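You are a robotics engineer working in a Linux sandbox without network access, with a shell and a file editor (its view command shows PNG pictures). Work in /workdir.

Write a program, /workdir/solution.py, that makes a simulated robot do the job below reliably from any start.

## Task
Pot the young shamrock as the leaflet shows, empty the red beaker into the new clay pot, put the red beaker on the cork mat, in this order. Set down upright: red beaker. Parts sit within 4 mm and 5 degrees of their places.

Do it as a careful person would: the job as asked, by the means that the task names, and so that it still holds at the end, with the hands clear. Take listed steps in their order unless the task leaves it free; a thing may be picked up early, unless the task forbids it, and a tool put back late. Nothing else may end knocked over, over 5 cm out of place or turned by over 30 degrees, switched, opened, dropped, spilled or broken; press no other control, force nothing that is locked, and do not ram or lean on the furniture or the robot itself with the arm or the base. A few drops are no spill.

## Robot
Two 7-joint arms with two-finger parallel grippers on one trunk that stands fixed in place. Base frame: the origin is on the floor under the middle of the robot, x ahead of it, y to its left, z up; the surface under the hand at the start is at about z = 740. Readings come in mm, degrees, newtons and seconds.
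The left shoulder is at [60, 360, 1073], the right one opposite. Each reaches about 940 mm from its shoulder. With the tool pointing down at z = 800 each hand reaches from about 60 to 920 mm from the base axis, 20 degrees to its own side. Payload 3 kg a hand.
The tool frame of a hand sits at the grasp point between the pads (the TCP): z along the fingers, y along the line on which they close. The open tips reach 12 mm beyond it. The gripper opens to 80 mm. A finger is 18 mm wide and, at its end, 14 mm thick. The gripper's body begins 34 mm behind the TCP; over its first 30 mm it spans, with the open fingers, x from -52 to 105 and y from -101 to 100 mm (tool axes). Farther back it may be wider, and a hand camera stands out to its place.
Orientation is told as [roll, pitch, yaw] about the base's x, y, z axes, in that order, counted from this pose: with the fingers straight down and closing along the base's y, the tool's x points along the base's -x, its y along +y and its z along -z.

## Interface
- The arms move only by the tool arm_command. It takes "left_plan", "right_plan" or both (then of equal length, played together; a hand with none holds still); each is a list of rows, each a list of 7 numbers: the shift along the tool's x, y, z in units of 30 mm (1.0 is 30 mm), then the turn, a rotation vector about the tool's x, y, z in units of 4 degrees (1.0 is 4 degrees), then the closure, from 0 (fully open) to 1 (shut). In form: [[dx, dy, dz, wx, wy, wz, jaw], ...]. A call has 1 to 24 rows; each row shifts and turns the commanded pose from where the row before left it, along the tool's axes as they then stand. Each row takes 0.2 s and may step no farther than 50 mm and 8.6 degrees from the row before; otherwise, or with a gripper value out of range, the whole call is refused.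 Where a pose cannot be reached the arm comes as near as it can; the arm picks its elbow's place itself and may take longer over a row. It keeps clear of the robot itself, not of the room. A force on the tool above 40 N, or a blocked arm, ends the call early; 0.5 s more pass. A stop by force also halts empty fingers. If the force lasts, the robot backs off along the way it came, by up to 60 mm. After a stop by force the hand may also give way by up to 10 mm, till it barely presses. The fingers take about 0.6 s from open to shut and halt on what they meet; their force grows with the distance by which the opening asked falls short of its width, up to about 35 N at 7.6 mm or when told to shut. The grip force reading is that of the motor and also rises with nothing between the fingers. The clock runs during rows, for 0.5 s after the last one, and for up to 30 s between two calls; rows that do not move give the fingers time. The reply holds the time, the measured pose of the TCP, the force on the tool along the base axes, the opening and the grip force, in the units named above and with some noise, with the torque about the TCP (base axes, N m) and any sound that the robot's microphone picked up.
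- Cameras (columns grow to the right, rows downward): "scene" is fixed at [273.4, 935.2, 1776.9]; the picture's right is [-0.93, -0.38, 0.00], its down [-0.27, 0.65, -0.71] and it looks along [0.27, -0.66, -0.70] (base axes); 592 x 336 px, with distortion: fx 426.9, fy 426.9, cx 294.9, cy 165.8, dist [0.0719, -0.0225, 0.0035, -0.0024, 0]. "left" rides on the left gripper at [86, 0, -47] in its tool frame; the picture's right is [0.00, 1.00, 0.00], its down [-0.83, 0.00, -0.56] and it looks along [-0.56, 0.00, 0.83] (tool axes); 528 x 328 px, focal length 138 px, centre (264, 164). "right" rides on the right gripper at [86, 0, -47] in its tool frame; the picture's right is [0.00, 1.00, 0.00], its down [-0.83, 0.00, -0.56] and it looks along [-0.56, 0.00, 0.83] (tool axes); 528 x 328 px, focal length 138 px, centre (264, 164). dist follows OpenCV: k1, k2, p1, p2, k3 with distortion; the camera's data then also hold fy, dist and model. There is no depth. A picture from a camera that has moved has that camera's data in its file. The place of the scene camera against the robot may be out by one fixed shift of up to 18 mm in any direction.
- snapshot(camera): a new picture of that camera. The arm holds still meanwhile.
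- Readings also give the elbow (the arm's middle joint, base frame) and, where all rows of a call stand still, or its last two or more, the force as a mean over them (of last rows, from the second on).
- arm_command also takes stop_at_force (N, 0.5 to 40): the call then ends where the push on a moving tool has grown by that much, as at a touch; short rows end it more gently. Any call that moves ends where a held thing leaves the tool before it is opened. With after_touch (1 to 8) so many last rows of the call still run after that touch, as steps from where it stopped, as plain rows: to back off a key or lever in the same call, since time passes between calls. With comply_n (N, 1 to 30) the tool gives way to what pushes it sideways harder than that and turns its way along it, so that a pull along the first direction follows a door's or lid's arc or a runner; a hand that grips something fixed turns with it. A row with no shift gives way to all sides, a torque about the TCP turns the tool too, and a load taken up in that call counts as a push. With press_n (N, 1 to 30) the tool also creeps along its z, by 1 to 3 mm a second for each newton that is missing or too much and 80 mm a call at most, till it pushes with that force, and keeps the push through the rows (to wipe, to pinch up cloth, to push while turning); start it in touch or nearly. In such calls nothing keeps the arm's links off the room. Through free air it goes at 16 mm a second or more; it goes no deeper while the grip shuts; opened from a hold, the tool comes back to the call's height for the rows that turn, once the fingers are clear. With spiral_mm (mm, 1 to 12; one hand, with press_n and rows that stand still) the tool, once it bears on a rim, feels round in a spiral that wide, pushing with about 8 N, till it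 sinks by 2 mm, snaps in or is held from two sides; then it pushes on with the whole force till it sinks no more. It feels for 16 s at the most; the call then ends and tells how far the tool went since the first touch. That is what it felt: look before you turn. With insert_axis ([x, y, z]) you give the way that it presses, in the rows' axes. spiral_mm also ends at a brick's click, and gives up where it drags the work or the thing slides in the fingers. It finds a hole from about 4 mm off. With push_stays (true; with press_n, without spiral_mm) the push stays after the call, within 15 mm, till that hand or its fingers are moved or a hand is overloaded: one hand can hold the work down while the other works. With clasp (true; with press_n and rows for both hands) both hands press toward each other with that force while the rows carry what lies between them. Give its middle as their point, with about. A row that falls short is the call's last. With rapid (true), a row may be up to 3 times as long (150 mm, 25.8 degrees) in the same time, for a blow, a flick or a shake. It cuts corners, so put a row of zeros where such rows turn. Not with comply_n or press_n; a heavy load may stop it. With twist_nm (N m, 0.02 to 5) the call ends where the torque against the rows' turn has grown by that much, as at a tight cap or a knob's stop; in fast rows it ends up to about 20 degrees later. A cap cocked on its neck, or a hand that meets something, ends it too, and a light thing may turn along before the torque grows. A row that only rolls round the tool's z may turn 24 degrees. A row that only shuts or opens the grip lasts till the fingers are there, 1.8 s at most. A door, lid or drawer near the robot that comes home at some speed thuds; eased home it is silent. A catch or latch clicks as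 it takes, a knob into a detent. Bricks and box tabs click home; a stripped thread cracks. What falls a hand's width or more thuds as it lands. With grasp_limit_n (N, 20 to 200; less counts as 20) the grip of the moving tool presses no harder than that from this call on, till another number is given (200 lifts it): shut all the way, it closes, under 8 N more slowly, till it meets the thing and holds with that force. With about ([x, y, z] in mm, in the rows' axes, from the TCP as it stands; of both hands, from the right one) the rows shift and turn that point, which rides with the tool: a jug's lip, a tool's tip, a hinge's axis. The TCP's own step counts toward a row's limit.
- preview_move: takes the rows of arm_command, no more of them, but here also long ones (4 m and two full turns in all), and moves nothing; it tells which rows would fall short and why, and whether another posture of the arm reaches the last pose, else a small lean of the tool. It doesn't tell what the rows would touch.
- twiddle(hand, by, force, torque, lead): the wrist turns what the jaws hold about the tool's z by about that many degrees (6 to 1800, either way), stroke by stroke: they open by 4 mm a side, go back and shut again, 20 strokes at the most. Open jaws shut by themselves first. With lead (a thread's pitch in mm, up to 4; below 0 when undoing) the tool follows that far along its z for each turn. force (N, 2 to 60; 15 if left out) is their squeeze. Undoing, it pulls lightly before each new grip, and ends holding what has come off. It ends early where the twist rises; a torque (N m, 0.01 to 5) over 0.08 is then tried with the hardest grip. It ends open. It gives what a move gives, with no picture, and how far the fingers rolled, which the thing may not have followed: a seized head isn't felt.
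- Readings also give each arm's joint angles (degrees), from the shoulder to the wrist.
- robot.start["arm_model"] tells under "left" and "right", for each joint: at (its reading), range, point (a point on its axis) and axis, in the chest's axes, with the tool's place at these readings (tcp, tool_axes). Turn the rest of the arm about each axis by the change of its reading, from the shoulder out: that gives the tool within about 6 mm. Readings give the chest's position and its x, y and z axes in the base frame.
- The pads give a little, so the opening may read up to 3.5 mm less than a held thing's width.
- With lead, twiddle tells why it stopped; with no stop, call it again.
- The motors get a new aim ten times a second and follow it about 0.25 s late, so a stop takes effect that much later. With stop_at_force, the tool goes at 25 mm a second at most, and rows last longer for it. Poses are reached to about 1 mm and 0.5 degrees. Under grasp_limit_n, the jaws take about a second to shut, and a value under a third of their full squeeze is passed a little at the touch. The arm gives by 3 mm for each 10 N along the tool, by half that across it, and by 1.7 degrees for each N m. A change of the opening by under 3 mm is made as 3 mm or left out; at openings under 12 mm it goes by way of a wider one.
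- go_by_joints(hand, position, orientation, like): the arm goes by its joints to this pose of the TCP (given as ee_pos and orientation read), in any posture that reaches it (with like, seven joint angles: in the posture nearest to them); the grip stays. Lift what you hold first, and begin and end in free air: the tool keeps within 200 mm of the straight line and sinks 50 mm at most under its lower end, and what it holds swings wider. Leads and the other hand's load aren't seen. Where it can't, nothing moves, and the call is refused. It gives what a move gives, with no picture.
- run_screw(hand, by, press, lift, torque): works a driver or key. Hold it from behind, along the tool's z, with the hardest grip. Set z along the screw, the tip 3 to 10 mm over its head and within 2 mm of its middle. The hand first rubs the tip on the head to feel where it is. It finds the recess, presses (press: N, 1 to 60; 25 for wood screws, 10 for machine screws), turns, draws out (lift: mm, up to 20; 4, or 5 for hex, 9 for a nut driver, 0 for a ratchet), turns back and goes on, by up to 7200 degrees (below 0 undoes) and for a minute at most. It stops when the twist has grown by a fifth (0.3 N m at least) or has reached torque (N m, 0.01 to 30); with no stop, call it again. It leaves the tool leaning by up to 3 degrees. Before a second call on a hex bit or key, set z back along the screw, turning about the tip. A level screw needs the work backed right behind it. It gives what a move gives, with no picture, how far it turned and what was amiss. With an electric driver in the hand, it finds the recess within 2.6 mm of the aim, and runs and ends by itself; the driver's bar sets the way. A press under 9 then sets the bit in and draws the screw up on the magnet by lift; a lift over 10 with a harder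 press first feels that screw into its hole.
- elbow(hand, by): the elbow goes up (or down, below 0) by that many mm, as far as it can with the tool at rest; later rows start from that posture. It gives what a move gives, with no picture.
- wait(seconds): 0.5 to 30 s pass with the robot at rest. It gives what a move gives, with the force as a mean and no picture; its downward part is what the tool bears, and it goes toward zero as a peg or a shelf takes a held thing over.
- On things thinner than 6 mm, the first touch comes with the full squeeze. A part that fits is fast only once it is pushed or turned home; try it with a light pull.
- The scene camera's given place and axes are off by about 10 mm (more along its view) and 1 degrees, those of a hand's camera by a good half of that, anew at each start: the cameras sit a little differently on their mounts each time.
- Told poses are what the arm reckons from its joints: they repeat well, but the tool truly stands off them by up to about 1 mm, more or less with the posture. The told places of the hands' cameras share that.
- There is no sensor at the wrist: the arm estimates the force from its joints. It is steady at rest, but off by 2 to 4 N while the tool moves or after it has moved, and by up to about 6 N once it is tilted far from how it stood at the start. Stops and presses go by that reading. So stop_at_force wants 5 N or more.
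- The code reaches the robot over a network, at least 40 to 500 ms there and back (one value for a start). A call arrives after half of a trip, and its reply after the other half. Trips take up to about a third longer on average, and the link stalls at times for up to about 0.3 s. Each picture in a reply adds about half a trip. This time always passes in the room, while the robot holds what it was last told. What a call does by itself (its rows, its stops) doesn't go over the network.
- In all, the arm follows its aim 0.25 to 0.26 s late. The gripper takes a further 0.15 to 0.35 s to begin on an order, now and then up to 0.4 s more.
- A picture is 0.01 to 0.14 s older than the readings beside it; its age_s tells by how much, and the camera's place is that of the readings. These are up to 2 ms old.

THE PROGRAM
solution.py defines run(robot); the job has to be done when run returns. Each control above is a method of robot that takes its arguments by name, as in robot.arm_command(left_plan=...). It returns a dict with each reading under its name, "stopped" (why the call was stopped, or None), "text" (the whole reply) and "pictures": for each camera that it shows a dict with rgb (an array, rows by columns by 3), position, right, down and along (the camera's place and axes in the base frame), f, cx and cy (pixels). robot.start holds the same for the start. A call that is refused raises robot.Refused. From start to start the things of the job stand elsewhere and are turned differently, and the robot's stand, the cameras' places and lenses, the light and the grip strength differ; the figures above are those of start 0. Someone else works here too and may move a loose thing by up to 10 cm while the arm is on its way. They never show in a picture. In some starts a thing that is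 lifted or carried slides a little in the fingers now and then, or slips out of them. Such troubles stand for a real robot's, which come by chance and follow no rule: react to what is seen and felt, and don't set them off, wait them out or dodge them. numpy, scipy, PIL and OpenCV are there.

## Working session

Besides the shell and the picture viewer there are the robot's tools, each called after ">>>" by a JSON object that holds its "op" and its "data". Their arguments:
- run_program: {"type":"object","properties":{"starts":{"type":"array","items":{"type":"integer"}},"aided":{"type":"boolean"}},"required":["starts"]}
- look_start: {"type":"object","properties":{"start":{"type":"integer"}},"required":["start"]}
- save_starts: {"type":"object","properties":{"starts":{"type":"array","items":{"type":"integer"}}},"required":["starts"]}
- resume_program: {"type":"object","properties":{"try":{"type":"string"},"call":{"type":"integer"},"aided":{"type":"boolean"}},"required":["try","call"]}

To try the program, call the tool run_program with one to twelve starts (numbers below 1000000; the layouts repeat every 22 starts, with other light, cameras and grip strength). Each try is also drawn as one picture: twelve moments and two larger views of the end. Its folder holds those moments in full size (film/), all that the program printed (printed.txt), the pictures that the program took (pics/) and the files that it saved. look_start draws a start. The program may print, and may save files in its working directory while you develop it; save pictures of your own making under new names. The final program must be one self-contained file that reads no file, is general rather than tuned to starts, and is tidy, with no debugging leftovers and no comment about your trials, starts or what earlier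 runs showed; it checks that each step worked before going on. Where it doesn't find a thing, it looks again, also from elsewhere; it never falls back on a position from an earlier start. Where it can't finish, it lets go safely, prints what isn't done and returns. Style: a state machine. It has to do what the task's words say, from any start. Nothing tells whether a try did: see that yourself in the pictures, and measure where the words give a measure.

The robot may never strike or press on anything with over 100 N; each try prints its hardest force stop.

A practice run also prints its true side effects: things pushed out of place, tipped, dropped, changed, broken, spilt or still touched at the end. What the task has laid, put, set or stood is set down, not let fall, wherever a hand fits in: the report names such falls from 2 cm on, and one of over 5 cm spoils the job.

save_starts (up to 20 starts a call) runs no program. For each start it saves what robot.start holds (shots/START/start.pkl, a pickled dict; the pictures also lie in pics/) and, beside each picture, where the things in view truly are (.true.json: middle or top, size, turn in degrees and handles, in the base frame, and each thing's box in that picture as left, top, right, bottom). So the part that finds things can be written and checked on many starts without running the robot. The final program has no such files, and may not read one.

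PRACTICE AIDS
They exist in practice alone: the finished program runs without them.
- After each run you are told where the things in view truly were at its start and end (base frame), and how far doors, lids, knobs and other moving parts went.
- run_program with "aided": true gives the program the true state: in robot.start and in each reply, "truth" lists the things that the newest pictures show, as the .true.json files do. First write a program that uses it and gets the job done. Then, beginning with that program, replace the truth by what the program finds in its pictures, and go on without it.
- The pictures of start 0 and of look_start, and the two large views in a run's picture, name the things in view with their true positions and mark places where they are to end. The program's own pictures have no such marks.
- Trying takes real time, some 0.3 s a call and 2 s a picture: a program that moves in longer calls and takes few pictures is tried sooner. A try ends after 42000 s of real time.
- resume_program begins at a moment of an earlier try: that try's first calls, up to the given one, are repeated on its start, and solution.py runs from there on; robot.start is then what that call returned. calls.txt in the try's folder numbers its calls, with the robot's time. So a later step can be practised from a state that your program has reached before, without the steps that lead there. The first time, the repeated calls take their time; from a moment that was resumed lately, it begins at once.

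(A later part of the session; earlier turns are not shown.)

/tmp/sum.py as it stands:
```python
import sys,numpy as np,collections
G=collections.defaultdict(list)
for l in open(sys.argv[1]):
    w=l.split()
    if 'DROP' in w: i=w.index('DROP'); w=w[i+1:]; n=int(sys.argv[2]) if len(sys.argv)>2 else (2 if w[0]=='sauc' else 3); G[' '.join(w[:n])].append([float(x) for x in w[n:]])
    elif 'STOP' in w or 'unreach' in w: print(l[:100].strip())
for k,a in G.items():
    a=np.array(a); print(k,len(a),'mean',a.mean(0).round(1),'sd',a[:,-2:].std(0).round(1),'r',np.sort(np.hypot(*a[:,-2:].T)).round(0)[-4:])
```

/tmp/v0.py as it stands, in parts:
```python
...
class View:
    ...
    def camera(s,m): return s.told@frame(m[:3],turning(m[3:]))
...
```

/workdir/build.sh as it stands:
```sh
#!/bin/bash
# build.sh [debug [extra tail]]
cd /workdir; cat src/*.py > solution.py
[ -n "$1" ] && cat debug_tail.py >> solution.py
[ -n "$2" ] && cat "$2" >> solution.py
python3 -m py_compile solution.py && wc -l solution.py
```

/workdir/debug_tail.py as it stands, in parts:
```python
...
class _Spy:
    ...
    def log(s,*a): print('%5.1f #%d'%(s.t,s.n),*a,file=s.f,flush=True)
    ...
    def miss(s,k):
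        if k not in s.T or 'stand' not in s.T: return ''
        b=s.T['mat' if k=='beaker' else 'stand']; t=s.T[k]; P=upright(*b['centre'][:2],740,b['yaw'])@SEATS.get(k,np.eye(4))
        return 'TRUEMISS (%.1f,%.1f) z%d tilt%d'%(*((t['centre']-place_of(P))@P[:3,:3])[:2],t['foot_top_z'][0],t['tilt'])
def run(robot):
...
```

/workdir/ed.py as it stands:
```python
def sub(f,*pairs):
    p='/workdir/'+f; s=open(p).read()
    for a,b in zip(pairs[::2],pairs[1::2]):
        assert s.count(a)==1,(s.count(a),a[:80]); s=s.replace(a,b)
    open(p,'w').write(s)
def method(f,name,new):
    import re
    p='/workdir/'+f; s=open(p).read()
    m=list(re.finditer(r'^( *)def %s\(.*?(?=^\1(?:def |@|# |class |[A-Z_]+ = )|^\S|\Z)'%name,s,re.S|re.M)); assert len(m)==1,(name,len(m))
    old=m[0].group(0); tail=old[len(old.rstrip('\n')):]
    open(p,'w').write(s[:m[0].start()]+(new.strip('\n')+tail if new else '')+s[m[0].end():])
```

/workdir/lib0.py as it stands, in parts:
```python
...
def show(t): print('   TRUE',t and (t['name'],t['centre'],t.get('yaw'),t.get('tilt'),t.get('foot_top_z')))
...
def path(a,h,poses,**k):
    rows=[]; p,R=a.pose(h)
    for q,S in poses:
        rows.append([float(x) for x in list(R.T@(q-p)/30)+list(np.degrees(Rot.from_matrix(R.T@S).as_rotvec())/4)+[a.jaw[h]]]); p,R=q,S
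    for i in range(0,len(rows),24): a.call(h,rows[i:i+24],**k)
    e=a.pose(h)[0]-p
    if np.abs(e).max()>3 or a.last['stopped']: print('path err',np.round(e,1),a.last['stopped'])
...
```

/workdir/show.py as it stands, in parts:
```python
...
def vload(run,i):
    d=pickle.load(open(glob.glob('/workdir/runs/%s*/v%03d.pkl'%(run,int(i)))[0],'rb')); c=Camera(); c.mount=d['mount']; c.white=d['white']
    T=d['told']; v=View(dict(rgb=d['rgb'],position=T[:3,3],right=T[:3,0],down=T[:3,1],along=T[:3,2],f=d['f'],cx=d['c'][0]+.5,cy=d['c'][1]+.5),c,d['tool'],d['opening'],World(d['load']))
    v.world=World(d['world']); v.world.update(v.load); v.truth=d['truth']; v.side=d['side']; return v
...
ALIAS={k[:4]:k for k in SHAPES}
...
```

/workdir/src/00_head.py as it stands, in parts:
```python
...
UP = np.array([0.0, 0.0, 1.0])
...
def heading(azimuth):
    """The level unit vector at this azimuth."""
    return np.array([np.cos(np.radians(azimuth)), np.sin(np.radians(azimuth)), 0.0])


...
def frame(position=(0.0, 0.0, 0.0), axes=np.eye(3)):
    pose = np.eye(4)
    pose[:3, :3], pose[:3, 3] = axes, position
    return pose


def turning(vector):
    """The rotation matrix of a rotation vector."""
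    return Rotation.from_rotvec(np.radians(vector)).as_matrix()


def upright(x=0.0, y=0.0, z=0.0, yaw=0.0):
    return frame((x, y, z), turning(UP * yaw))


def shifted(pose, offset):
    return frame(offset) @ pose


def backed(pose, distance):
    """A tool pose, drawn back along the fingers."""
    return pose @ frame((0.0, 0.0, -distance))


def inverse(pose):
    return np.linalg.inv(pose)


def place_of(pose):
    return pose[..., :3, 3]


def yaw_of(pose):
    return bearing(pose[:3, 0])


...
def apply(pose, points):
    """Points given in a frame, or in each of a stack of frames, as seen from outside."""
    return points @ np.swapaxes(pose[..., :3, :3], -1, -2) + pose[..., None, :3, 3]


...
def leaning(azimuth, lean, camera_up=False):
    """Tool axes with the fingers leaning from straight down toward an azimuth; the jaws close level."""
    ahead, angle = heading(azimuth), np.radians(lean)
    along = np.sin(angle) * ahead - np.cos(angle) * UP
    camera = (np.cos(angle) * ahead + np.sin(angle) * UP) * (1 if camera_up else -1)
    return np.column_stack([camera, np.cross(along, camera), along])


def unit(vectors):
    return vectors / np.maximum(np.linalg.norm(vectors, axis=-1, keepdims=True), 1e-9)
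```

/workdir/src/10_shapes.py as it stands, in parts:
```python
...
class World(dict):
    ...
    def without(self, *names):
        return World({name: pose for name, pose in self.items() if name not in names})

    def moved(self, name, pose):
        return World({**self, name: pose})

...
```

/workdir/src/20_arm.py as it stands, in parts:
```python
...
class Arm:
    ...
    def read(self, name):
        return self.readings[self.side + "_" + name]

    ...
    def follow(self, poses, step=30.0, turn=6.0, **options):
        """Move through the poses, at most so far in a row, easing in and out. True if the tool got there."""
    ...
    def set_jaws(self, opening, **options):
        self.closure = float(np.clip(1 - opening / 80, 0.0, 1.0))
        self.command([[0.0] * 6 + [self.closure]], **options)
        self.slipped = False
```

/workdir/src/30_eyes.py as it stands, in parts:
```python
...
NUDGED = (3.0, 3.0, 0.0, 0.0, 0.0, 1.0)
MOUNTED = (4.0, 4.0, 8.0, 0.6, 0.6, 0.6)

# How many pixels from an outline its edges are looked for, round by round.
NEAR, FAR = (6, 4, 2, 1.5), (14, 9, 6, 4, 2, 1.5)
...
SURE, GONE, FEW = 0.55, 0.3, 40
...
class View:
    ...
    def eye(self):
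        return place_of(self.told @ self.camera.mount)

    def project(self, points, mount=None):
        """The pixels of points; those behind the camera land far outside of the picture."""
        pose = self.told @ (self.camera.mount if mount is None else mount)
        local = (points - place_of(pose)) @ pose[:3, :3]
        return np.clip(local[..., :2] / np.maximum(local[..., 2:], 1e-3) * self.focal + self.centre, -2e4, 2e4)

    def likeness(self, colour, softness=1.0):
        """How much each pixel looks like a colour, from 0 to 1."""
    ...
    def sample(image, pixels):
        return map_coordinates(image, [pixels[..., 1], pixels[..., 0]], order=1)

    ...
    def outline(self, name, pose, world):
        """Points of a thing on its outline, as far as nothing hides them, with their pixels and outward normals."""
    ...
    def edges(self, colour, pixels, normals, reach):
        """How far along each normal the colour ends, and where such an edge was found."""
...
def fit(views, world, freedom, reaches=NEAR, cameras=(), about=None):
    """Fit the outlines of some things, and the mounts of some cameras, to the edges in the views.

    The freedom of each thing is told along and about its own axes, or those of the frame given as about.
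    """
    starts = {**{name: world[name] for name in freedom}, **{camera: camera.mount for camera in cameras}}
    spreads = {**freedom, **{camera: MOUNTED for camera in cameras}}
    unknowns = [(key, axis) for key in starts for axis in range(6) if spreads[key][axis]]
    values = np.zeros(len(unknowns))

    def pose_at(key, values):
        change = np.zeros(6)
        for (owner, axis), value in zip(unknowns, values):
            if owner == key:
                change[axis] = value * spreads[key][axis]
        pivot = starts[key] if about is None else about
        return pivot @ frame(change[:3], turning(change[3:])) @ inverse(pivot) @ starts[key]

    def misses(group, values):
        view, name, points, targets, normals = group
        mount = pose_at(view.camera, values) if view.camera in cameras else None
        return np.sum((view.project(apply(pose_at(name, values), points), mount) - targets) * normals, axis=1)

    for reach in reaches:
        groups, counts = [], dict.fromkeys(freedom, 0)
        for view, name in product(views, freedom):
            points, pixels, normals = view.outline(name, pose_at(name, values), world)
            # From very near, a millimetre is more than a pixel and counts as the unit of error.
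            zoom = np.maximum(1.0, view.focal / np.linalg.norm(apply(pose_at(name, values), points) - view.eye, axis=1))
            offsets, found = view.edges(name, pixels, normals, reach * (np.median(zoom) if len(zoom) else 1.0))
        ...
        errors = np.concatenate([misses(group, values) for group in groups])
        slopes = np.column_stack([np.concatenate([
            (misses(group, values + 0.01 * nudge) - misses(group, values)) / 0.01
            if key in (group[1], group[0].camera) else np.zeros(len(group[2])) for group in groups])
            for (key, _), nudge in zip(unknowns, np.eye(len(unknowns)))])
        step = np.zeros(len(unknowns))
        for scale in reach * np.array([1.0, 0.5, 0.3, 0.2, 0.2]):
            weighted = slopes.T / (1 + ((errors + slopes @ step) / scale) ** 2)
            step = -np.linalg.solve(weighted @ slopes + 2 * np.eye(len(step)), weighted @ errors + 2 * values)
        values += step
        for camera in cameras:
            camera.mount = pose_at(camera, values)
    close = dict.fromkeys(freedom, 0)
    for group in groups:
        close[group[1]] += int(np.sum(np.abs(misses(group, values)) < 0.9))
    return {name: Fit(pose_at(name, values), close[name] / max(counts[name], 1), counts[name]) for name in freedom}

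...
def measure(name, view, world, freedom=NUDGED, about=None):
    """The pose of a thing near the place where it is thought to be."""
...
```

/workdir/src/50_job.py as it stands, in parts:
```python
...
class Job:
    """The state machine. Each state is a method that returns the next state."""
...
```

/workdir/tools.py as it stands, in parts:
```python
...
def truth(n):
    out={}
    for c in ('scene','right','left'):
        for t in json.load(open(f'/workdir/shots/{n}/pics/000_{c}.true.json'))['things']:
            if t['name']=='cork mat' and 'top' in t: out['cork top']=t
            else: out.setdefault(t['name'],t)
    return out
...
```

>>> {"op": "run_program", "data": {"starts": [4,0], "aided": true}}

```text
start 4: the program ran to its end; ended at 871 s after 540 calls; force stops 0; side effects: none; picture: runs/047_start4/film.png
truly, at the start (base frame, mm): wooden pot stand middle [677.0, 42.0, 750.0], turned -63.0 degrees; yellow name label middle [623.0, -138.0, 769.0], turned -99.0 degrees; glazed saucer middle [651.0, 270.0, 753.0], turned -168.0 degrees; new clay pot middle [854.0, 396.0, 783.0], turned 87.0 degrees; drainage disc middle [583.0, 439.0, 746.0], turned -116.0 degrees; coir disc middle [717.0, 411.0, 747.0], turned 50.0 degrees; young shamrock middle [745.0, -314.0, 763.0], turned 125.0 degrees; red beaker middle [787.0, -162.0, 810.0], turned 85.0 degrees; cork mat top [589.0, -290.0, 745.0], turned -87.0 degrees; first young leaf tuft middle [722.0, -296.0, 830.0], turned to 0.0 degrees (shut -45.0, open 60.0); second young leaf tuft middle [723.0, -330.0, 834.0], turned to 0.0 degrees (shut -45.0, open 60.0); fifth young leaf tuft middle [754.0, -288.0, 834.0], turned to 0.0 degrees (shut -45.0, open 60.0); third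 young leaf tuft middle [754.0, -338.0, 838.0], turned to 0.0 degrees (shut -45.0, open 60.0); fourth young leaf tuft middle [772.0, -314.0, 836.0], turned to 0.0 degrees (shut -45.0, open 60.0); little label block middle [623.0, -138.0, 750.0], turned -99.0 degrees; cork mat middle [589.0, -290.0, 743.0], turned -87.0 degrees
truly, at the end (base frame, mm): wooden pot stand middle [677.0, 42.0, 750.0], turned -63.0 degrees; yellow name label middle [623.0, -138.0, 769.0], turned -99.0 degrees; glazed saucer middle [651.0, 270.0, 753.0], turned -168.0 degrees; new clay pot middle [854.0, 396.0, 783.0], turned 87.0 degrees; drainage disc middle [583.0, 439.0, 746.0], turned -116.0 degrees; coir disc middle [718.0, 411.0, 747.0], turned 26.0 degrees; young shamrock middle [745.0, -314.0, 763.0], turned 125.0 degrees; red beaker middle [787.0, -162.0, 810.0], turned 85.0 degrees; cork mat top [589.0, -290.0, 745.0], turned -87.0 degrees; first young leaf tuft middle [722.0, -296.0, 830.0], turned to 0.0 degrees (shut -45.0, open 60.0); second young leaf tuft middle [723.0, -330.0, 834.0], turned to 0.0 degrees (shut -45.0, open 60.0); fifth young leaf tuft middle [754.0, -288.0, 834.0], turned to 0.0 degrees (shut -45.0, open 60.0); third young leaf tuft middle [754.0, -338.0, 838.0], turned to 0.0 degrees (shut -45.0, open 60.0); fourth young leaf tuft middle [772.0, -314.0, 836.0], turned to 0.0 degrees (shut -45.0, open 60.0); little label block middle [623.0, -138.0, 750.0], turned -99.0 degrees; cork mat middle [589.0, -290.0, 743.0], turned -87.0 degrees
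truly, parts that move: first young leaf tuft turns from -45 (shut) to 60 (open) degrees: 0 at the start, 0 to 0 on the way, 0 at the end; second young leaf tuft turns from -45 (shut) to 60 (open) degrees: 0 at the start, 0 to 0 on the way, 0 at the end; fifth young leaf tuft turns from -45 (shut) to 60 (open) degrees: 0 at the start, 0 to 0 on the way, 0 at the end; third young leaf tuft turns from -45 (shut) to 60 (open) degrees: 0 at the start, 0 to 0 on the way, 0 at the end; fourth young leaf tuft turns from -45 (shut) to 60 (open) degrees: 0 at the start, 0 to 0 on the way, 0 at the end

start 0: the program ran to its end; ended at 898 s after 540 calls; force stops 0; side effects: none; picture: runs/047_start0/film.png
truly, at the start (base frame, mm): wooden pot stand middle [799.0, -62.0, 750.0], turned -110.0 degrees; yellow name label middle [611.0, -185.0, 769.0], turned -66.0 degrees; glazed saucer middle [638.0, 170.0, 753.0], turned -9.0 degrees; new clay pot middle [815.0, 155.0, 783.0], turned -90.0 degrees; drainage disc middle [842.0, 308.0, 746.0], turned -101.0 degrees; coir disc middle [613.0, 445.0, 747.0], turned 102.0 degrees; young shamrock middle [736.0, -259.0, 763.0], turned -36.0 degrees; red beaker middle [878.0, -312.0, 810.0], turned -62.0 degrees; cork mat top [658.0, -388.0, 745.0], turned 8.0 degrees; fourth young leaf tuft middle [711.0, -267.0, 836.0], turned to 0.0 degrees (shut -45.0, open 60.0); third young leaf tuft middle [720.0, -239.0, 838.0], turned to 0.0 degrees (shut -45.0, open 60.0); fifth young leaf tuft middle [735.0, -287.0, 834.0], turned to 0.0 degrees (shut -45.0, open 60.0); second young leaf tuft middle [752.0, -237.0, 834.0], turned to 0.0 degrees (shut -45.0, open 60.0); first young leaf tuft middle [764.0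, -270.0, 830.0], turned to 0.0 degrees (shut -45.0, open 60.0); little label block middle [611.0, -185.0, 750.0], turned -66.0 degrees; cork mat middle [658.0, -388.0, 743.0], turned 8.0 degrees
truly, at the end (base frame, mm): wooden pot stand middle [799.0, -62.0, 750.0], turned -110.0 degrees; yellow name label middle [611.0, -185.0, 769.0], turned -66.0 degrees; glazed saucer middle [638.0, 170.0, 753.0], turned -9.0 degrees; new clay pot middle [815.0, 155.0, 783.0], turned -90.0 degrees; drainage disc middle [842.0, 308.0, 746.0], turned -101.0 degrees; coir disc middle [613.0, 445.0, 747.0], turned 108.0 degrees; young shamrock middle [736.0, -259.0, 763.0], turned -36.0 degrees; red beaker middle [878.0, -312.0, 810.0], turned -62.0 degrees; cork mat top [658.0, -388.0, 745.0], turned 8.0 degrees; fourth young leaf tuft middle [711.0, -267.0, 836.0], turned to 0.0 degrees (shut -45.0, open 60.0); third young leaf tuft middle [720.0, -239.0, 838.0], turned to 0.0 degrees (shut -45.0, open 60.0); fifth young leaf tuft middle [735.0, -287.0, 834.0], turned to 0.0 degrees (shut -45.0, open 60.0); second young leaf tuft middle [752.0, -237.0, 834.0], turned to 0.0 degrees (shut -45.0, open 60.0); first young leaf tuft middle [764.0, -270.0, 830.0], turned to 0.0 degrees (shut -45.0, open 60.0); little label block middle [611.0, -185.0, 750.0], turned -66.0 degrees; cork mat middle [658.0, -388.0, 743.0], turned 8.0 degrees
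truly, parts that move: fourth young leaf tuft turns from -45 (shut) to 60 (open) degrees: 0 at the start, 0 to 0 on the way, 0 at the end; third young leaf tuft turns from -45 (shut) to 60 (open) degrees: 0 at the start, 0 to 0 on the way, 0 at the end; fifth young leaf tuft turns from -45 (shut) to 60 (open) degrees: 0 at the start, 0 to 0 on the way, 0 at the end; second young leaf tuft turns from -45 (shut) to 60 (open) degrees: 0 at the start, 0 to 0 on the way, 0 at the end; first young leaf tuft turns from -45 (shut) to 60 (open) degrees: 0 at the start, 0 to 0 on the way, 0 at the end
```

```bash
cd /workdir; for s in 4 0; do python3 /tmp/sum.py runs/047_start$s/log.txt; grep DROP runs/047_start$s/log.txt | awk '{r=sqrt($11*$11+$12*$12); if (r>2.5) print $5,$6,$7,$8,$9,$10,$11,$12}' | sort | head -40; grep -E "soft0? [0-9]" runs/047_start$s/log.txt | grep -v DROP | head -8; done
```

```text
coir 22 2.6 20 mean [ 51.   54.2 -33.7  -0.9   0.3   0.4] sd [0.8 1.3] r [1. 1. 2. 6.]
coir 22 soft0 20 mean [ 53.7  57.4 -35.4  -0.    0.4   0.8] sd [1.1 1.6] r [4. 4. 4. 4.]
coir 22 ramp 20 mean [ 53.7  57.7 -35.4   0.   -0.    0.3] sd [0.6 0.8] r [1. 1. 1. 3.]
coir 22 one 20 mean [ 53.6  65.9 -35.4   0.   -0.1  -0.8] sd [0.8 2. ] r [2. 2. 2. 9.]
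coir 22 soft 19 mean [ 53.7  57.5 -35.7   0.1  -0.4   0.6] sd [0.9 1.7] r [2. 2. 3. 8.]
22 2.6 0.0 1.9 0.0 -18.0 3.3 5.5
22 one 53.7 65.9 -36.0 0.0 0.7 -9.2
22 ramp 53.5 57.5 -36.0 0.0 -0.1 3.0
22 soft 53.7 57.0 -35.0 0.0 -3.7 6.6
22 soft 54.0 57.8 -36.0 0.0 -1.6 2.7
22 soft0 53.5 65.6 -36.0 0.0 1.6 2.7
22 soft0 53.7 56.7 -36.0 0.0 -1.2 3.4
22 soft0 53.7 56.7 -36.0 0.0 1.9 -3.0
22 soft0 53.7 57.0 -35.0 0.0 -1.5 3.9
22 soft0 54.0 57.0 -35.0 -1.0 3.5 2.8
 29.4 #15 soft0 53.7 54.0 0.0 [ -1.   4. -35.]
 62.8 #36 soft 53.7 54.5 0.0 [  0.   0. -36.]
 71.6 #42 soft0 54.0 54.0 0.0 [  0.   2. -36.]
105.8 #63 soft 53.7 54.5 0.0 [  0.   0. -35.]
114.8 #69 soft0 54.0 54.0 0.0 [  1.  -1. -36.]
149.9 #90 soft 53.7 54.0 0.1 [  0.   0. -35.]
159.1 #96 soft0 53.5 53.5 0.1 [  0.  -1. -36.]
193.7 #117 soft 53.5 54.5 0.1 [  0.   2. -36.]
54.9 #32    STOP arm_command stopped in row 5 (left hand): the held thing left the tool; the comman
619.9 #372    STOP arm_command stopped in row 5 (left hand): the held thing left the tool; the comma
coir 22 2.6 19 mean [ 53.6  56.9 -35.3   0.    0.1  -0.7] sd [1.  1.9] r [1. 2. 3. 9.]
coir 22 soft 20 mean [ 53.7  57.4 -35.4   0.   -0.    0.1] sd [0.9 1.3] r [1. 1. 3. 5.]
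coir 22 soft0 20 mean [ 53.7  57.2 -35.4   0.    0.1  -0.3] sd [0.6 1.8] r [3. 3. 3. 5.]
coir 22 ramp 19 mean [ 53.6  57.2 -35.5   0.    0.1  -0.4] sd [1.2 1.3] r [3. 3. 4. 4.]
coir 22 one 20 mean [ 53.6  65.9 -35.5   0.    0.1   0.6] sd [1.  1.9] r [3. 4. 4. 5.]
22 2.6 53.7 56.7 -36.0 0.0 0.4 -3.0
22 2.6 53.7 56.7 -36.0 0.0 3.5 -7.8
22 one 53.4 66.3 -36.0 0.0 -0.4 4.1
22 one 53.7 65.7 -35.0 0.0 -0.2 3.2
22 one 53.7 65.7 -36.0 0.0 0.3 3.1
22 one 53.7 65.7 -36.0 0.0 3.5 -2.8
22 one 53.7 66.3 -34.0 0.0 -0.0 5.0
22 ramp 53.4 57.0 -35.0 0.0 1.6 -4.2
22 ramp 53.4 57.6 -35.0 0.0 3.2 1.7
22 ramp 53.7 57.6 -35.0 0.0 1.1 -3.0
22 ramp 53.7 57.9 -35.0 0.0 -3.0 -0.3
22 soft 53.7 57.6 -36.0 0.0 -0.5 3.0
22 soft 53.7 57.6 -36.0 0.0 3.4 -3.7
22 soft0 53.7 56.7 -35.0 0.0 0.2 -5.1
22 soft0 53.7 56.7 -35.0 0.0 1.3 -2.9
22 soft0 53.7 56.7 -36.0 0.0 -0.3 3.1
22 soft0 53.7 56.7 -36.0 0.0 0.1 3.0
 19.8 #11 soft 53.4 54.3 0.1 [  0.   0. -34.]
 28.8 #17 soft0 54.0 53.7 0.0 [  1.   0. -35.]
 62.9 #37 soft 53.7 54.6 0.1 [  3.  -4. -36.]
 72.0 #43 soft0 53.7 53.4 0.1 [ -1.   1. -36.]
106.5 #64 soft 53.7 54.6 0.0 [  0.   1. -35.]
115.8 #70 soft0 53.7 53.7 0.1 [  0.   0. -36.]
152.1 #91 soft 53.4 54.6 0.1 [  0.   0. -36.]
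161.3 #97 soft0 53.7 53.4 0.2 [  0.   0. -35.]
```

```bash
cd /workdir; cat > /tmp/x_rel3.py <<'E'

def run(robot):
    S=_Spy(robot); job=Job(S); arm=job.arms[0]; rng=np.random.default_rng(3)
    def cen(k): return np.array(S.T[k]['centre'],float)
    k='coir disc'; first=True
    for l,depth,h in [(0,4,13),(0,8,17),(7,4,16),(14,4,20),(14,7,23),(22,5,25),(22,5,19)]*24:
        c=cen(k); az=rng.uniform(-15,15); home=cen('drainage disc')
        if c[2]<752 and np.linalg.norm(c-home)<80 or S.T[k]['tilt']>3: S.log('FELL OFF'); return
        tool=backed(frame((c[0],c[1],(757 if c[2]>752 else 746)+6-depth),leaning(az,l)),10)
        tool[2,3]=max(tool[2,3],(751.5 if c[2]>752 else 740.5)+12*np.cos(np.radians(l))+9*np.sin(np.radians(l)))
        arm.closure=1-78/80
        if first: arm.follow([shifted(tool,UP*120)]); S.snapshot(camera='left'); first=False
        if not arm.follow([shifted(tool,UP*25),tool],step=12): S.log('unreach'); continue
        arm.set_jaws(0,grasp_limit_n=20); o=arm.opening; P=arm.pose
        arm.follow([shifted(P,UP*(h+11*(c[2]<752))),shifted(P,UP*(h+11*(c[2]<752))+(home-c)*(1,1,0)+rng.uniform(-.5,.5,3))],step=12); a=cen(k); y0=S.T[k]['yaw']
        if a[2]<762: S.log('lost'); arm.set_jaws(70); continue
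        arm.set_jaws(o+2.6); arm.set_jaws(62); b=cen(k)
        S.log('DROP coir',l,'%d/%d'%(depth,h),'%.1f'%o,b[2]-a[2],np.linalg.norm(cen('drainage disc')-home).round(1),*np.round([(b-a)@heading(az),(b-a)@heading(az+90)],1))
E
./build.sh debug /tmp/x_rel3.py
```

```text
1611 solution.py
```

>>> {"op": "run_program", "data": {"starts": [4], "aided": true}}

```text
start 4: the program ran to its end; ended at 1279 s after 842 calls; force stops 0; side effects: none; picture: runs/048_start4/film.png
truly, at the start (base frame, mm): wooden pot stand middle [677.0, 42.0, 750.0], turned -63.0 degrees; yellow name label middle [623.0, -138.0, 769.0], turned -99.0 degrees; glazed saucer middle [651.0, 270.0, 753.0], turned -168.0 degrees; new clay pot middle [854.0, 396.0, 783.0], turned 87.0 degrees; drainage disc middle [583.0, 439.0, 746.0], turned -116.0 degrees; coir disc middle [717.0, 411.0, 747.0], turned 50.0 degrees; young shamrock middle [745.0, -314.0, 763.0], turned 125.0 degrees; red beaker middle [787.0, -162.0, 810.0], turned 85.0 degrees; cork mat top [589.0, -290.0, 745.0], turned -87.0 degrees; first young leaf tuft middle [722.0, -296.0, 830.0], turned to 0.0 degrees (shut -45.0, open 60.0); second young leaf tuft middle [723.0, -330.0, 834.0], turned to 0.0 degrees (shut -45.0, open 60.0); fifth young leaf tuft middle [754.0, -288.0, 834.0], turned to 0.0 degrees (shut -45.0, open 60.0); third young leaf tuft middle [754.0, -338.0, 838.0], turned to 0.0 degrees (shut -45.0, open 60.0); fourth young leaf tuft middle [772.0, -314.0, 836.0], turned to 0.0 degrees (shut -45.0, open 60.0); little label block middle [623.0, -138.0, 750.0], turned -99.0 degrees; cork mat middle [589.0, -290.0, 743.0], turned -87.0 degrees
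truly, at the end (base frame, mm): wooden pot stand middle [677.0, 42.0, 750.0], turned -63.0 degrees; yellow name label middle [623.0, -138.0, 769.0], turned -99.0 degrees; glazed saucer middle [651.0, 270.0, 753.0], turned -168.0 degrees; new clay pot middle [854.0, 396.0, 783.0], turned 87.0 degrees; drainage disc middle [583.0, 441.0, 746.0], turned -117.0 degrees; coir disc middle [583.0, 441.0, 758.0], turned 47.0 degrees; young shamrock middle [745.0, -314.0, 763.0], turned 125.0 degrees; red beaker middle [787.0, -162.0, 810.0], turned 85.0 degrees; cork mat top [589.0, -290.0, 745.0], turned -87.0 degrees; first young leaf tuft middle [722.0, -296.0, 830.0], turned to 0.0 degrees (shut -45.0, open 60.0); second young leaf tuft middle [723.0, -330.0, 834.0], turned to 0.0 degrees (shut -45.0, open 60.0); fifth young leaf tuft middle [754.0, -288.0, 834.0], turned to 0.0 degrees (shut -45.0, open 60.0); third young leaf tuft middle [754.0, -338.0, 838.0], turned to 0.0 degrees (shut -45.0, open 60.0); fourth young leaf tuft middle [772.0, -314.0, 836.0], turned to 0.0 degrees (shut -45.0, open 60.0); little label block middle [623.0, -138.0, 750.0], turned -99.0 degrees; cork mat middle [589.0, -290.0, 743.0], turned -87.0 degrees
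truly, parts that move: first young leaf tuft turns from -45 (shut) to 60 (open) degrees: 0 at the start, 0 to 0 on the way, 0 at the end; second young leaf tuft turns from -45 (shut) to 60 (open) degrees: 0 at the start, 0 to 0 on the way, 0 at the end; fifth young leaf tuft turns from -45 (shut) to 60 (open) degrees: 0 at the start, 0 to 0 on the way, 0 at the end; third young leaf tuft turns from -45 (shut) to 60 (open) degrees: 0 at the start, 0 to 0 on the way, 0 at the end; fourth young leaf tuft turns from -45 (shut) to 60 (open) degrees: 0 at the start, 0 to 0 on the way, 0 at the end
```

```bash
cd /workdir; python3 /tmp/sum.py runs/048*/log.txt; tail -1 runs/048*/log.txt
```

```text
coir 0 4/13 24 mean [ 53.7 -12.5   0.   -0.2   0.1] sd [0.4 0.7] r [1. 1. 2. 2.]
coir 0 8/17 24 mean [ 54.4 -16.7   0.    0.2  -0.2] sd [0.7 1. ] r [2. 2. 2. 3.]
coir 7 4/16 24 mean [ 53.8 -15.5   0.    0.1   0.2] sd [1.2 0.7] r [1. 2. 2. 5.]
coir 14 4/20 24 mean [ 53.8 -19.6   0.   -0.2   0.1] sd [0.6 0.7] r [1. 1. 2. 2.]
coir 14 7/23 24 mean [ 54.3 -22.5   0.   -0.    0.6] sd [1.3 2.3] r [1. 4. 8. 9.]
coir 22 5/25 24 mean [ 54.  -24.7   0.    0.2   0.2] sd [0.8 0.8] r [1. 2. 2. 3.]
coir 22 5/19 24 mean [ 54.  -18.4   0.    0.2  -0.1] sd [0.9 0.8] r [1. 2. 3. 4.]
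1279.3 #842 DROP coir 22 5/19 53.7 -20.0 0.0 -1.0 -0.2
```

```bash
cd /workdir
cat > /tmp/e3.py <<'E'
# offline evaluation of single-view fits on saved views
import sys,glob,pickle,collections; sys.path.insert(0,'/workdir')
exec(open('/workdir/show.py').read().split("if __name__")[0])
def truepose(v,n):
    t=v.truth.get(n)
    if not t or t['tilt']>1: return None
    P=v.world[n]; yaw=t['yaw'] if n in('stand','mat','label') else 0
    if n in('stand','mat'): per=180 if n=='stand' else 90; yaw=yaw_of(P)+(yaw-yaw_of(P)+per/2)%per-per/2
    return upright(*t['centre'][:2],P[2,3],yaw)
def cases(runs,names):
    rng=np.random.default_rng(0)
    for r in runs:
        for f in sorted(glob.glob('/workdir/runs/%s/v*.pkl'%r))[10:]:
            v=vload(r,f[-7:-4])
            for n in names:
                if n not in v.world or n in v.load: continue
                T=truepose(v,n)
                if T is None or np.linalg.norm(place_of(T-v.world[n]))>8 or np.linalg.norm(place_of(T)-v.eye)>330: continue
                if unit(place_of(T)-v.eye)@v.told[:3,2]<.8: continue
                yield r,int(f[-7:-4]),v,n,T,shifted(T,rng.normal(0,1.5,3)*(1,1,0))
def evaluate(runs,names,verbose=0):
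    E=collections.defaultdict(list)
    for r,i,v,n,T,P in cases(runs,names):
        res=measure(n,v,v.world.without(*v.load).moved(n,P))
        if res.count<FEW: continue
        e=np.linalg.norm(place_of(res.pose-T)); E[n].append((e,res.support))
        if verbose and (e>verbose and res.support>SURE): print(r,i,n,np.round(place_of(res.pose-T)[:2],1),'%.2f/%d'%(res.support,res.count),'eye',np.round(v.eye-place_of(T)),list(v.load))
    for n,a in E.items():
        a=np.array(a); ok=a[:,1]>SURE; print(n,len(a),'sure',ok.sum(),'rms %.2f'%np.sqrt(np.mean(a[ok,0]**2)),'p90 %.2f max %.2f'%(np.percentile(a[ok,0],90),a[ok,0].max()),'sup %.2f'%a[:,1].mean())
if __name__=='__main__':
    evaluate([d.split('/')[-1] for d in sorted(glob.glob('/workdir/runs/%s*'%sys.argv[1]))],[ALIAS[x] for x in sys.argv[2].split(',')],float(sys.argv[3]) if len(sys.argv)>3 else 0)
E
time python3 /tmp/e3.py 044 pot,sauc,stan,coir,mat,beak,labe
```

```text
stand 77 sure 77 rms 1.27 p90 1.67 max 4.43 sup 0.98
label 23 sure 23 rms 1.57 p90 2.44 max 3.24 sup 0.92
saucer 53 sure 53 rms 1.12 p90 2.02 max 2.35 sup 0.92
pot 71 sure 65 rms 1.11 p90 1.71 max 3.02 sup 0.83
coir disc 26 sure 26 rms 1.66 p90 3.26 max 3.97 sup 0.94
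mat 11 sure 11 rms 1.16 p90 1.58 max 1.79 sup 0.98
beaker 66 sure 61 rms 0.96 p90 1.32 max 2.66 sup 0.83
real	0m14.415s
user	0m14.156s
sys	0m0.324s
```

```bash
cd /workdir; python3 - <<'E'
from ed import *
sub('src/30_eyes.py',
'''    The freedom of each thing is told along and about its own axes, or those of the frame given as about.
    """
    starts = {**{name: world[name] for name in freedom}, **{camera: camera.mount for camera in cameras}}
    spreads = {**freedom, **{camera: MOUNTED for camera in cameras}}
    unknowns = [(key, axis) for key in starts for axis in range(6) if spreads[key][axis]]
    values = np.zeros(len(unknowns))

    def pose_at(key, values):
        change = np.zeros(6)
        for (owner, axis), value in zip(unknowns, values):
            if owner == key:
                change[axis] = value * spreads[key][axis]
        pivot = starts[key] if about is None else about
        return pivot @ frame(change[:3], turning(change[3:])) @ inverse(pivot) @ starts[key]
''','''    The freedom of each thing is told along and about its own axes, or those of the frame given as about.
    Besides, blur may swell or shrink each outline a little.
    """
    starts = {**{name: world[name] for name in freedom}, **{camera: camera.mount for camera in cameras}}
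    spreads = {**{name: (*freedom[name], SWELLING) for name in freedom}, **dict.fromkeys(cameras, MOUNTED)}
    unknowns = [(key, axis) for key in starts for axis in np.flatnonzero(spreads[key])]
    values = np.zeros(len(unknowns))

    def change_of(key, values):
        change = np.zeros(7)
        for (owner, axis), value in zip(unknowns, values):
            if owner == key:
                change[axis] = value * spreads[key][axis]
        return change

    def pose_at(key, values):
        change, pivot = change_of(key, values), starts[key] if about is None else about
        return pivot @ frame(change[:3], turning(change[3:6])) @ inverse(pivot) @ starts[key]
''',
'''        return np.sum((view.project(apply(pose_at(name, values), points), mount) - targets) * normals, axis=1)
''','''        pixels = view.project(apply(pose_at(name, values), points), mount)
        return np.sum((pixels - targets) * normals, axis=1) + change_of(name, values)[6]
''',
'''MOUNTED = (4.0, 4.0, 8.0, 0.6, 0.6, 0.6)
''','''MOUNTED = (4.0, 4.0, 8.0, 0.6, 0.6, 0.6)
SWELLING = 0.3
''')
E
for s in 0.15 0.3 0.6; do sed -i "s/^SWELLING = .*/SWELLING = $s/" src/30_eyes.py; echo $s; python3 /tmp/e3.py 044 pot,sauc,stan,coir,mat,beak,labe; done
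```

```text
0.15
stand 77 sure 77 rms 1.26 p90 1.66 max 4.42 sup 0.98
label 23 sure 23 rms 1.64 p90 2.82 max 3.40 sup 0.93
saucer 53 sure 53 rms 1.13 p90 2.01 max 2.60 sup 0.94
pot 71 sure 64 rms 1.09 p90 1.66 max 3.12 sup 0.83
coir disc 26 sure 26 rms 1.66 p90 3.18 max 4.12 sup 0.95
mat 11 sure 11 rms 1.13 p90 1.50 max 1.71 sup 0.98
beaker 66 sure 61 rms 0.96 p90 1.24 max 2.47 sup 0.85
0.3
stand 77 sure 77 rms 1.27 p90 1.66 max 4.41 sup 0.98
label 23 sure 23 rms 1.59 p90 2.57 max 3.37 sup 0.94
saucer 53 sure 53 rms 1.17 p90 1.95 max 2.76 sup 0.94
pot 71 sure 66 rms 1.14 p90 1.64 max 3.18 sup 0.84
coir disc 26 sure 26 rms 1.66 p90 2.94 max 4.40 sup 0.95
mat 11 sure 11 rms 1.11 p90 1.41 max 1.65 sup 0.98
beaker 66 sure 61 rms 1.03 p90 1.72 max 2.23 sup 0.88
0.6
stand 77 sure 77 rms 1.29 p90 1.66 max 4.41 sup 0.98
label 23 sure 23 rms 1.45 p90 2.22 max 3.37 sup 0.97
saucer 53 sure 53 rms 1.20 p90 1.90 max 2.77 sup 0.94
pot 71 sure 67 rms 1.28 p90 2.01 max 3.20 sup 0.83
coir disc 26 sure 26 rms 1.57 p90 2.53 max 4.57 sup 0.95
mat 11 sure 11 rms 1.09 p90 1.35 max 1.62 sup 0.98
beaker 66 sure 56 rms 1.43 p90 2.20 max 4.08 sup 0.84
```

```bash
cd /workdir; sed -i "s/^SWELLING = .*/SWELLING = 0.15/" src/30_eyes.py; cat > /tmp/e4.py <<'E'
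exec(open('/tmp/e3.py').read().split("if __name__=='__main__':\n    evaluate")[0])
for r in sys.argv[1:]:
    rows=collections.defaultdict(list); print(r)
    for r_,i,v,n,T,P in cases([r],['stand','saucer','pot','coir disc','mat']):
        res=measure(n,v,v.world.without(*v.load).moved(n,P))
        if res.count>=FEW and res.support>SURE:
            if not rows[i]: rows[i].append('%s h%d %s'%(v.side[0],v.eye[2]-740,[k[:4] for k in v.load]))
            rows[i].append('%s(%.1f,%.1f)%d'%(n[:4],*(place_of(res.pose-T)@v.tool[:3,:3])[:2],res.count))
    for i,x in rows.items(): print(i,*x)
E
python3 /tmp/e4.py 044_start0 044_start7
```

```text
044_start0
11 r h240 [] stan(-0.3,0.4)196
12 r h109 [] sauc(-0.4,-0.4)225
13 r h90 [] sauc(-0.5,-0.6)223
14 r h69 [] sauc(-0.3,-0.2)207
16 r h117 ['sauc'] stan(0.2,0.8)162
17 r h223 [] stan(-0.4,-0.0)236 sauc(0.0,0.0)220
18 l h175 [] pot(-0.2,-0.3)239
19 l h153 [] pot(0.1,-0.1)239
20 l h131 [] pot(0.1,-0.3)244
22 l h192 ['pot'] stan(-0.2,1.0)175 sauc(0.0,0.6)120
23 l h192 ['pot'] stan(-0.7,0.7)175 sauc(-0.5,0.2)117
24 l h191 ['pot'] stan(-0.2,0.7)176 sauc(0.0,0.2)120
25 l h289 [] stan(1.3,-0.9)154 pot(1.9,-0.7)239
30 l h152 ['drai'] stan(-1.5,1.3)58 sauc(0.4,1.1)128 pot(0.2,1.0)222
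31 l h151 ['drai'] stan(-1.4,1.3)62 sauc(0.6,0.8)127 pot(0.3,0.8)222
32 l h222 [] stan(0.6,-1.1)85 pot(2.7,-0.1)250
33 l h74 [] coir(1.2,-0.6)107
34 l h53 [] coir(1.7,-0.7)120
35 l h31 [] coir(1.4,-0.8)138
37 l h152 ['coir'] stan(1.4,1.1)71 sauc(0.6,1.1)130 pot(0.4,1.1)219
38 l h236 [] stan(1.1,-0.6)104 pot(1.4,-0.8)250
39 r h161 [] mat(-1.4,0.7)144
40 r h140 [] mat(-1.1,0.5)165
41 r h121 [] mat(-1.3,0.0)178
42 r h143 ['sham'] mat(-1.3,0.4)153
43 r h247 ['sham'] stan(1.8,0.2)69 sauc(0.1,0.1)99 pot(0.5,0.4)181 coir(-0.2,-0.4)87
44 r h284 [] stan(-0.0,-0.2)153 pot(-0.2,-0.2)221
45 r h205 [] stan(-0.2,0.6)96 sauc(0.2,0.2)72 pot(0.7,0.4)171
46 r h185 [] stan(3.4,0.2)87 sauc(-0.1,0.2)81 pot(0.3,0.4)188
47 r h164 [] stan(0.4,0.7)80 sauc(-0.0,0.3)96 pot(0.3,0.5)196
48 r h188 ['sham'] stan(0.1,0.5)77 sauc(0.1,0.2)105 pot(0.5,0.4)183
49 r h189 ['sham'] stan(-2.7,0.8)74 sauc(-0.0,0.4)119 pot(0.4,0.6)185
50 r h284 [] stan(-0.3,-0.1)152 pot(-0.5,-0.1)221
55 l h102 ['labe'] stan(0.7,1.2)189
56 l h243 [] stan(0.5,1.4)159
044_start7
11 r h238 [] stan(-0.5,-0.2)215
12 l h108 [] sauc(-0.0,-1.3)224
13 l h89 [] sauc(0.4,-0.6)223
14 l h68 [] sauc(0.5,-0.9)214
17 l h215 [] sauc(-0.3,0.6)222 coir(-0.2,1.1)84
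18 l h107 [] sauc(0.7,0.6)226
19 l h86 [] sauc(0.3,0.2)221
20 l h66 [] sauc(0.6,0.3)210
22 l h107 ['sauc'] stan(0.4,-0.4)136
23 l h221 [] stan(-0.4,-0.3)231 sauc(-0.3,-0.1)222
24 l h172 [] pot(0.3,0.3)237
25 l h151 [] pot(0.6,-0.1)238
26 l h130 [] pot(0.8,-0.5)241
28 l h188 ['pot'] stan(-0.1,1.0)164 sauc(0.1,0.8)118
29 l h286 [] stan(-0.6,0.2)157 pot(-0.8,0.8)219
31 l h78 [] stan(0.1,0.5)85
33 l h81 ['drai'] stan(-0.7,-0.1)86
34 l h178 ['drai'] stan(1.0,0.7)109 sauc(0.5,0.5)75 pot(0.8,1.0)180
35 l h219 [] stan(-0.5,0.8)80 pot(-0.5,0.6)241
36 l h89 [] coir(-0.5,-0.3)114
37 l h68 [] coir(-1.0,0.1)129
38 l h46 [] coir(-0.6,-0.2)151
40 l h165 ['coir'] stan(1.2,-0.5)118 sauc(0.9,-0.3)96 pot(1.2,0.1)186
41 l h232 [] stan(-0.3,-0.6)93 pot(-0.0,-0.9)244 coir(-0.6,-0.6)94
46 r h247 ['sham'] sauc(0.3,-0.7)93 pot(0.1,-0.3)194 coir(-3.3,-0.0)76
47 r h282 [] stan(-0.4,-0.8)145 pot(-0.5,-1.1)246
48 l h104 [] stan(1.0,0.6)174 mat(-0.2,-0.2)247
52 l h102 ['labe'] stan(0.3,0.4)186
53 l h243 [] stan(0.9,1.0)170 pot(1.4,1.5)99
```

```bash
cd /workdir; python3 - <<'E'
from ed import *
sub('src/30_eyes.py',
'''    Besides, blur may swell or shrink each outline a little.
''','',
'''{**{name: (*freedom[name], SWELLING) for name in freedom}, **dict.fromkeys(cameras, MOUNTED)}''','''{**freedom, **dict.fromkeys(cameras, MOUNTED)}''',
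'''    def change_of(key, values):
        change = np.zeros(7)
''','''    def pose_at(key, values):
        change = np.zeros(6)
''','''        return change

    def pose_at(key, values):
        change, pivot = change_of(key, values), starts[key] if about is None else about
        return pivot @ frame(change[:3], turning(change[3:6]))''','''        pivot = starts[key] if about is None else about
        return pivot @ frame(change[:3], turning(change[3:]))''',
'''        pixels = view.project(apply(pose_at(name, values), points), mount)
        return np.sum((pixels - targets) * normals, axis=1) + change_of(name, values)[6]
''','''        return np.sum((view.project(apply(pose_at(name, values), points), mount) - targets) * normals, axis=1)
''','SWELLING = 0.15\n','INERTIA = 2\n','+ 2 * np.eye(len(step)), weighted @ errors + 2 * values)','+ INERTIA * np.eye(len(step)), weighted @ errors + INERTIA * values)')
E
for s in 8 20; do sed -i "s/^INERTIA = .*/INERTIA = $s/" src/30_eyes.py; echo $s; python3 /tmp/e3.py 044 pot,sauc,stan,coir,mat,beak,labe; done; cat /tmp/m1.py | head -30; python3 show.py k=4 crop=90 cols=2 044_start0 32:pot 25:pot
```

```text
8
stand 77 sure 77 rms 1.23 p90 1.62 max 4.41 sup 0.97
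label 23 sure 23 rms 1.28 p90 1.92 max 2.83 sup 0.91
saucer 53 sure 53 rms 1.04 p90 1.85 max 2.05 sup 0.92
pot 71 sure 65 rms 1.07 p90 1.59 max 2.94 sup 0.83
coir disc 26 sure 25 rms 1.25 p90 1.75 max 3.08 sup 0.92
mat 11 sure 11 rms 1.10 p90 1.49 max 1.69 sup 0.98
beaker 66 sure 61 rms 0.94 p90 1.21 max 2.22 sup 0.82
20
stand 77 sure 77 rms 1.16 p90 1.59 max 4.42 sup 0.97
label 23 sure 21 rms 1.23 p90 1.85 max 2.50 sup 0.86
saucer 53 sure 51 rms 0.96 p90 1.63 max 2.09 sup 0.90
pot 71 sure 67 rms 1.05 p90 1.56 max 2.88 sup 0.82
coir disc 26 sure 25 rms 1.29 p90 1.92 max 3.53 sup 0.91
mat 11 sure 11 rms 1.02 p90 1.37 max 1.51 sup 0.98
beaker 66 sure 60 rms 0.97 p90 1.16 max 2.76 sup 0.80
exec(open('/workdir/show.py').read().split("if __name__")[0])
ims=[]
for a in sys.argv[1:]:
    run,i,n=a.split(':'); n=ALIAS[n]; v=vload(run,i); W=v.world; r=measure(n,v,W.without(*v.load),RESTING); W=W.moved(n,r.pose)
    X,u,N=v.outline(n,r.pose,W); s,ok=v.edges(n,u,N,3); lo=u.min(0)-10; hi=u.max(0)+10; k=max(2,int(520/(hi-lo).max()))
    im=up(np.clip((v.rgb/255)**.75*255,0,255).astype(np.uint8),k).copy()
    for p,nn,o,t in zip(u,N,ok,s):
        f=lambda q:tuple(np.rint((q+.5)*k-.5).astype(int).tolist())
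        cv2.circle(im,f(p),0,(0,0,255),-1)
        if o: cv2.circle(im,f(p+t*nn),1,(0,255,0) if abs(t)<.9 else (255,0,255),-1)
    lo=np.maximum(lo,0); im=im[int(lo[1]*k):,int(lo[0]*k):][:520,:520]; ims.append(np.pad(im,((0,520-len(im)),(0,520-im.shape[1]),(0,0)))[::-1,::-1]); print(a,r.support,np.round(place_of(r.pose)[:2]-v.truth[n]['centre'][:2],1),np.percentile(s[ok],[10,50,90]).round(1))
save('/workdir/tmp/a.png',sheet(ims,min(3,len(ims))))
```

View /workdir/tmp/a.png

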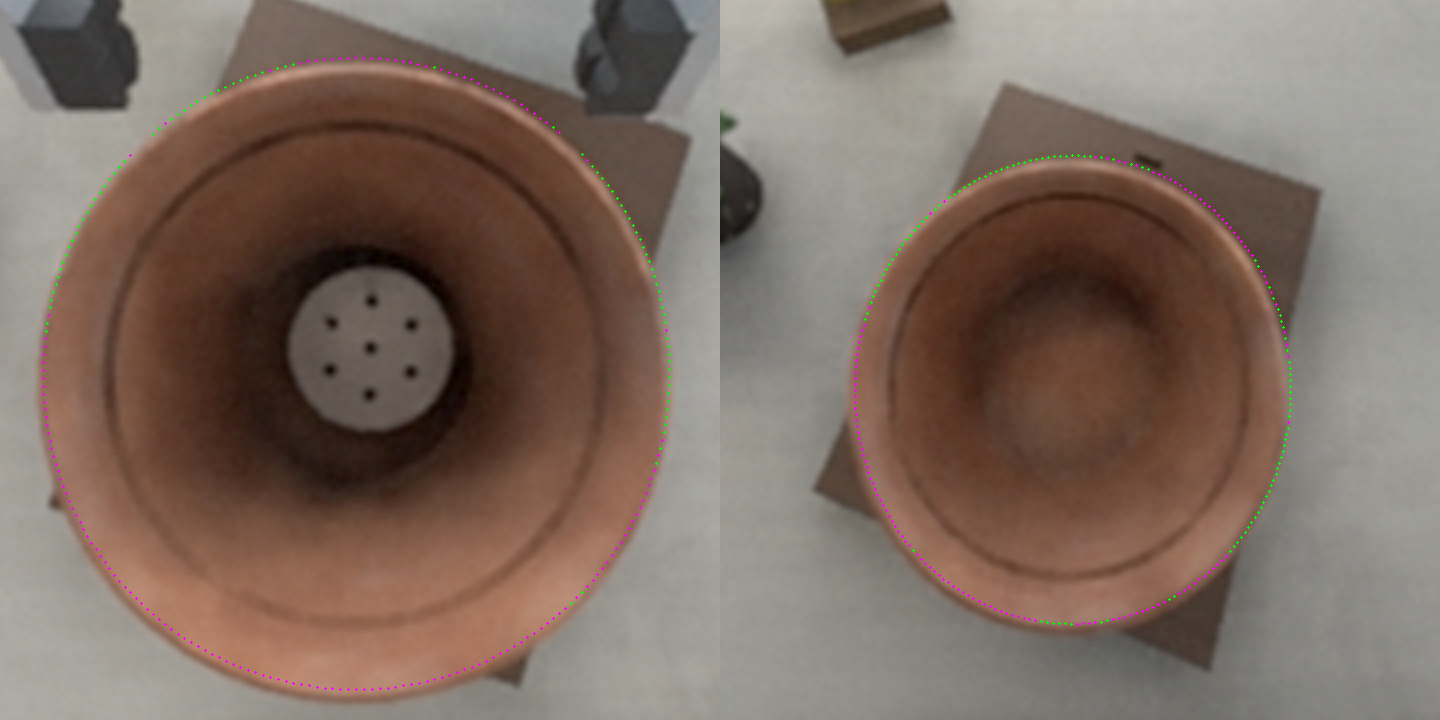

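```bash
cd /workdir; sed -i "s/^INERTIA = .*/INERTIA = 10/" src/30_eyes.py; cat > /tmp/e5.py <<'E'
exec(open('/tmp/e3.py').read().split("if __name__=='__main__':\n    evaluate")[0])
# residual (mm) of the rim by background, for views from above
for r in sorted(glob.glob('/workdir/runs/044*')):
    r=r.split('/')[-1]
    for r_,i,v,n,T,P in cases([r],['pot']):
        if np.linalg.norm((v.eye-place_of(T))[:2])>15 or v.load: continue
        X,u,N=v.outline(n,T,v.world); s,ok=v.edges(n,u,N,4); d=(v.eye[2]-T[2,3]-85)/v.focal
        bg=v.sample(v.likeness('leaflet',3),u+6*N)>.3
        A=np.column_stack([N,bg,~bg])[ok]; x=np.linalg.lstsq(A,s[ok]*d,rcond=None)[0]
        print(r,i,'h%d'%(v.eye[2]-740),'shift',x[:2].round(1),'swell table %.1f other %.1f'%tuple(x[2:]),'sd %.2f'%np.std(A@x-s[ok]*d),bg.sum(),(~bg).sum(),v.truth['pot']['foot_top_z'],T[2,3])
E
python3 /tmp/e5.py
```

```text
044_start0 25 h289 shift [-0.4 -3.2] swell table 0.4 other 0.2 sd 1.28 106 131 [752.0, 838.0] 751.5
044_start0 32 h222 shift [-0.2 -2.7] swell table 0.3 other -0.1 sd 0.70 193 52 [752.0, 838.0] 751.4999999999998
044_start0 38 h236 shift [-0.3 -2.2] swell table 0.5 other 0.2 sd 0.84 174 76 [752.0, 838.0] 751.4999999999995
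044_start0 44 h284 shift [-0.6 -0.8] swell table -0.7 other -0.2 sd 1.18 120 101 [752.0, 838.0] 751.4999999999995
044_start0 50 h284 shift [-0.4 -0.7] swell table -0.6 other -0.4 sd 1.22 130 91 [752.0, 838.0] 751.4999999999995
044_start1 23 h280 shift [-0.4 -1.7] swell table 0.1 other -0.0 sd 1.16 130 120 [752.0, 838.0] 751.5
044_start1 35 h213 shift [ 0.4 -0.2] swell table 0.2 other -0.1 sd 0.74 169 80 [752.0, 838.0] 751.5
044_start1 41 h224 shift [-0.2 -0.8] swell table -0.0 other -0.7 sd 0.66 134 116 [752.0, 838.0] 751.5
044_start1 47 h277 shift [-0.3 -1.6] swell table 0.0 other -0.3 sd 1.23 122 108 [752.0, 838.0] 751.5
044_start2 30 h294 shift [ 1.3 -0.1] swell table -0.4 other -0.9 sd 1.75 89 121 [752.0, 838.0] 751.5000000000001
044_start5 23 h272 shift [ 1.  -0.8] swell table 0.1 other -1.7 sd 0.82 192 57 [740.0, 826.0] 740.0
044_start5 29 h290 shift [ 1.6 -0.6] swell table 0.2 other -0.7 sd 1.16 92 144 [752.0, 838.0] 751.5
044_start6 31 h286 shift [ 0.  -0.9] swell table -0.3 other 0.0 sd 1.37 139 103 [752.0, 838.0] 751.5
044_start6 44 h233 shift [ 0.  -0.6] swell table -0.1 other 0.0 sd 0.77 177 73 [752.0, 838.0] 751.5
044_start6 51 h282 shift [-0.1 -1.9] swell table 0.0 other 0.2 sd 1.47 139 111 [752.0, 838.0] 751.5
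044_start7 29 h286 shift [0.1 0.5] swell table 0.1 other -0.8 sd 1.41 93 126 [752.0, 838.0] 751.5
044_start7 35 h219 shift [0.2 0.3] swell table -0.3 other -0.7 sd 0.79 172 70 [752.0, 838.0] 751.5
044_start7 41 h232 shift [-0.6 -0.3] swell table 0.1 other -0.6 sd 0.90 119 125 [752.0, 838.0] 751.4999999999999
044_start7 47 h282 shift [-1.1  0.1] swell table -0.1 other -0.5 sd 1.45 103 143 [752.0, 838.0] 751.4999999999997
```

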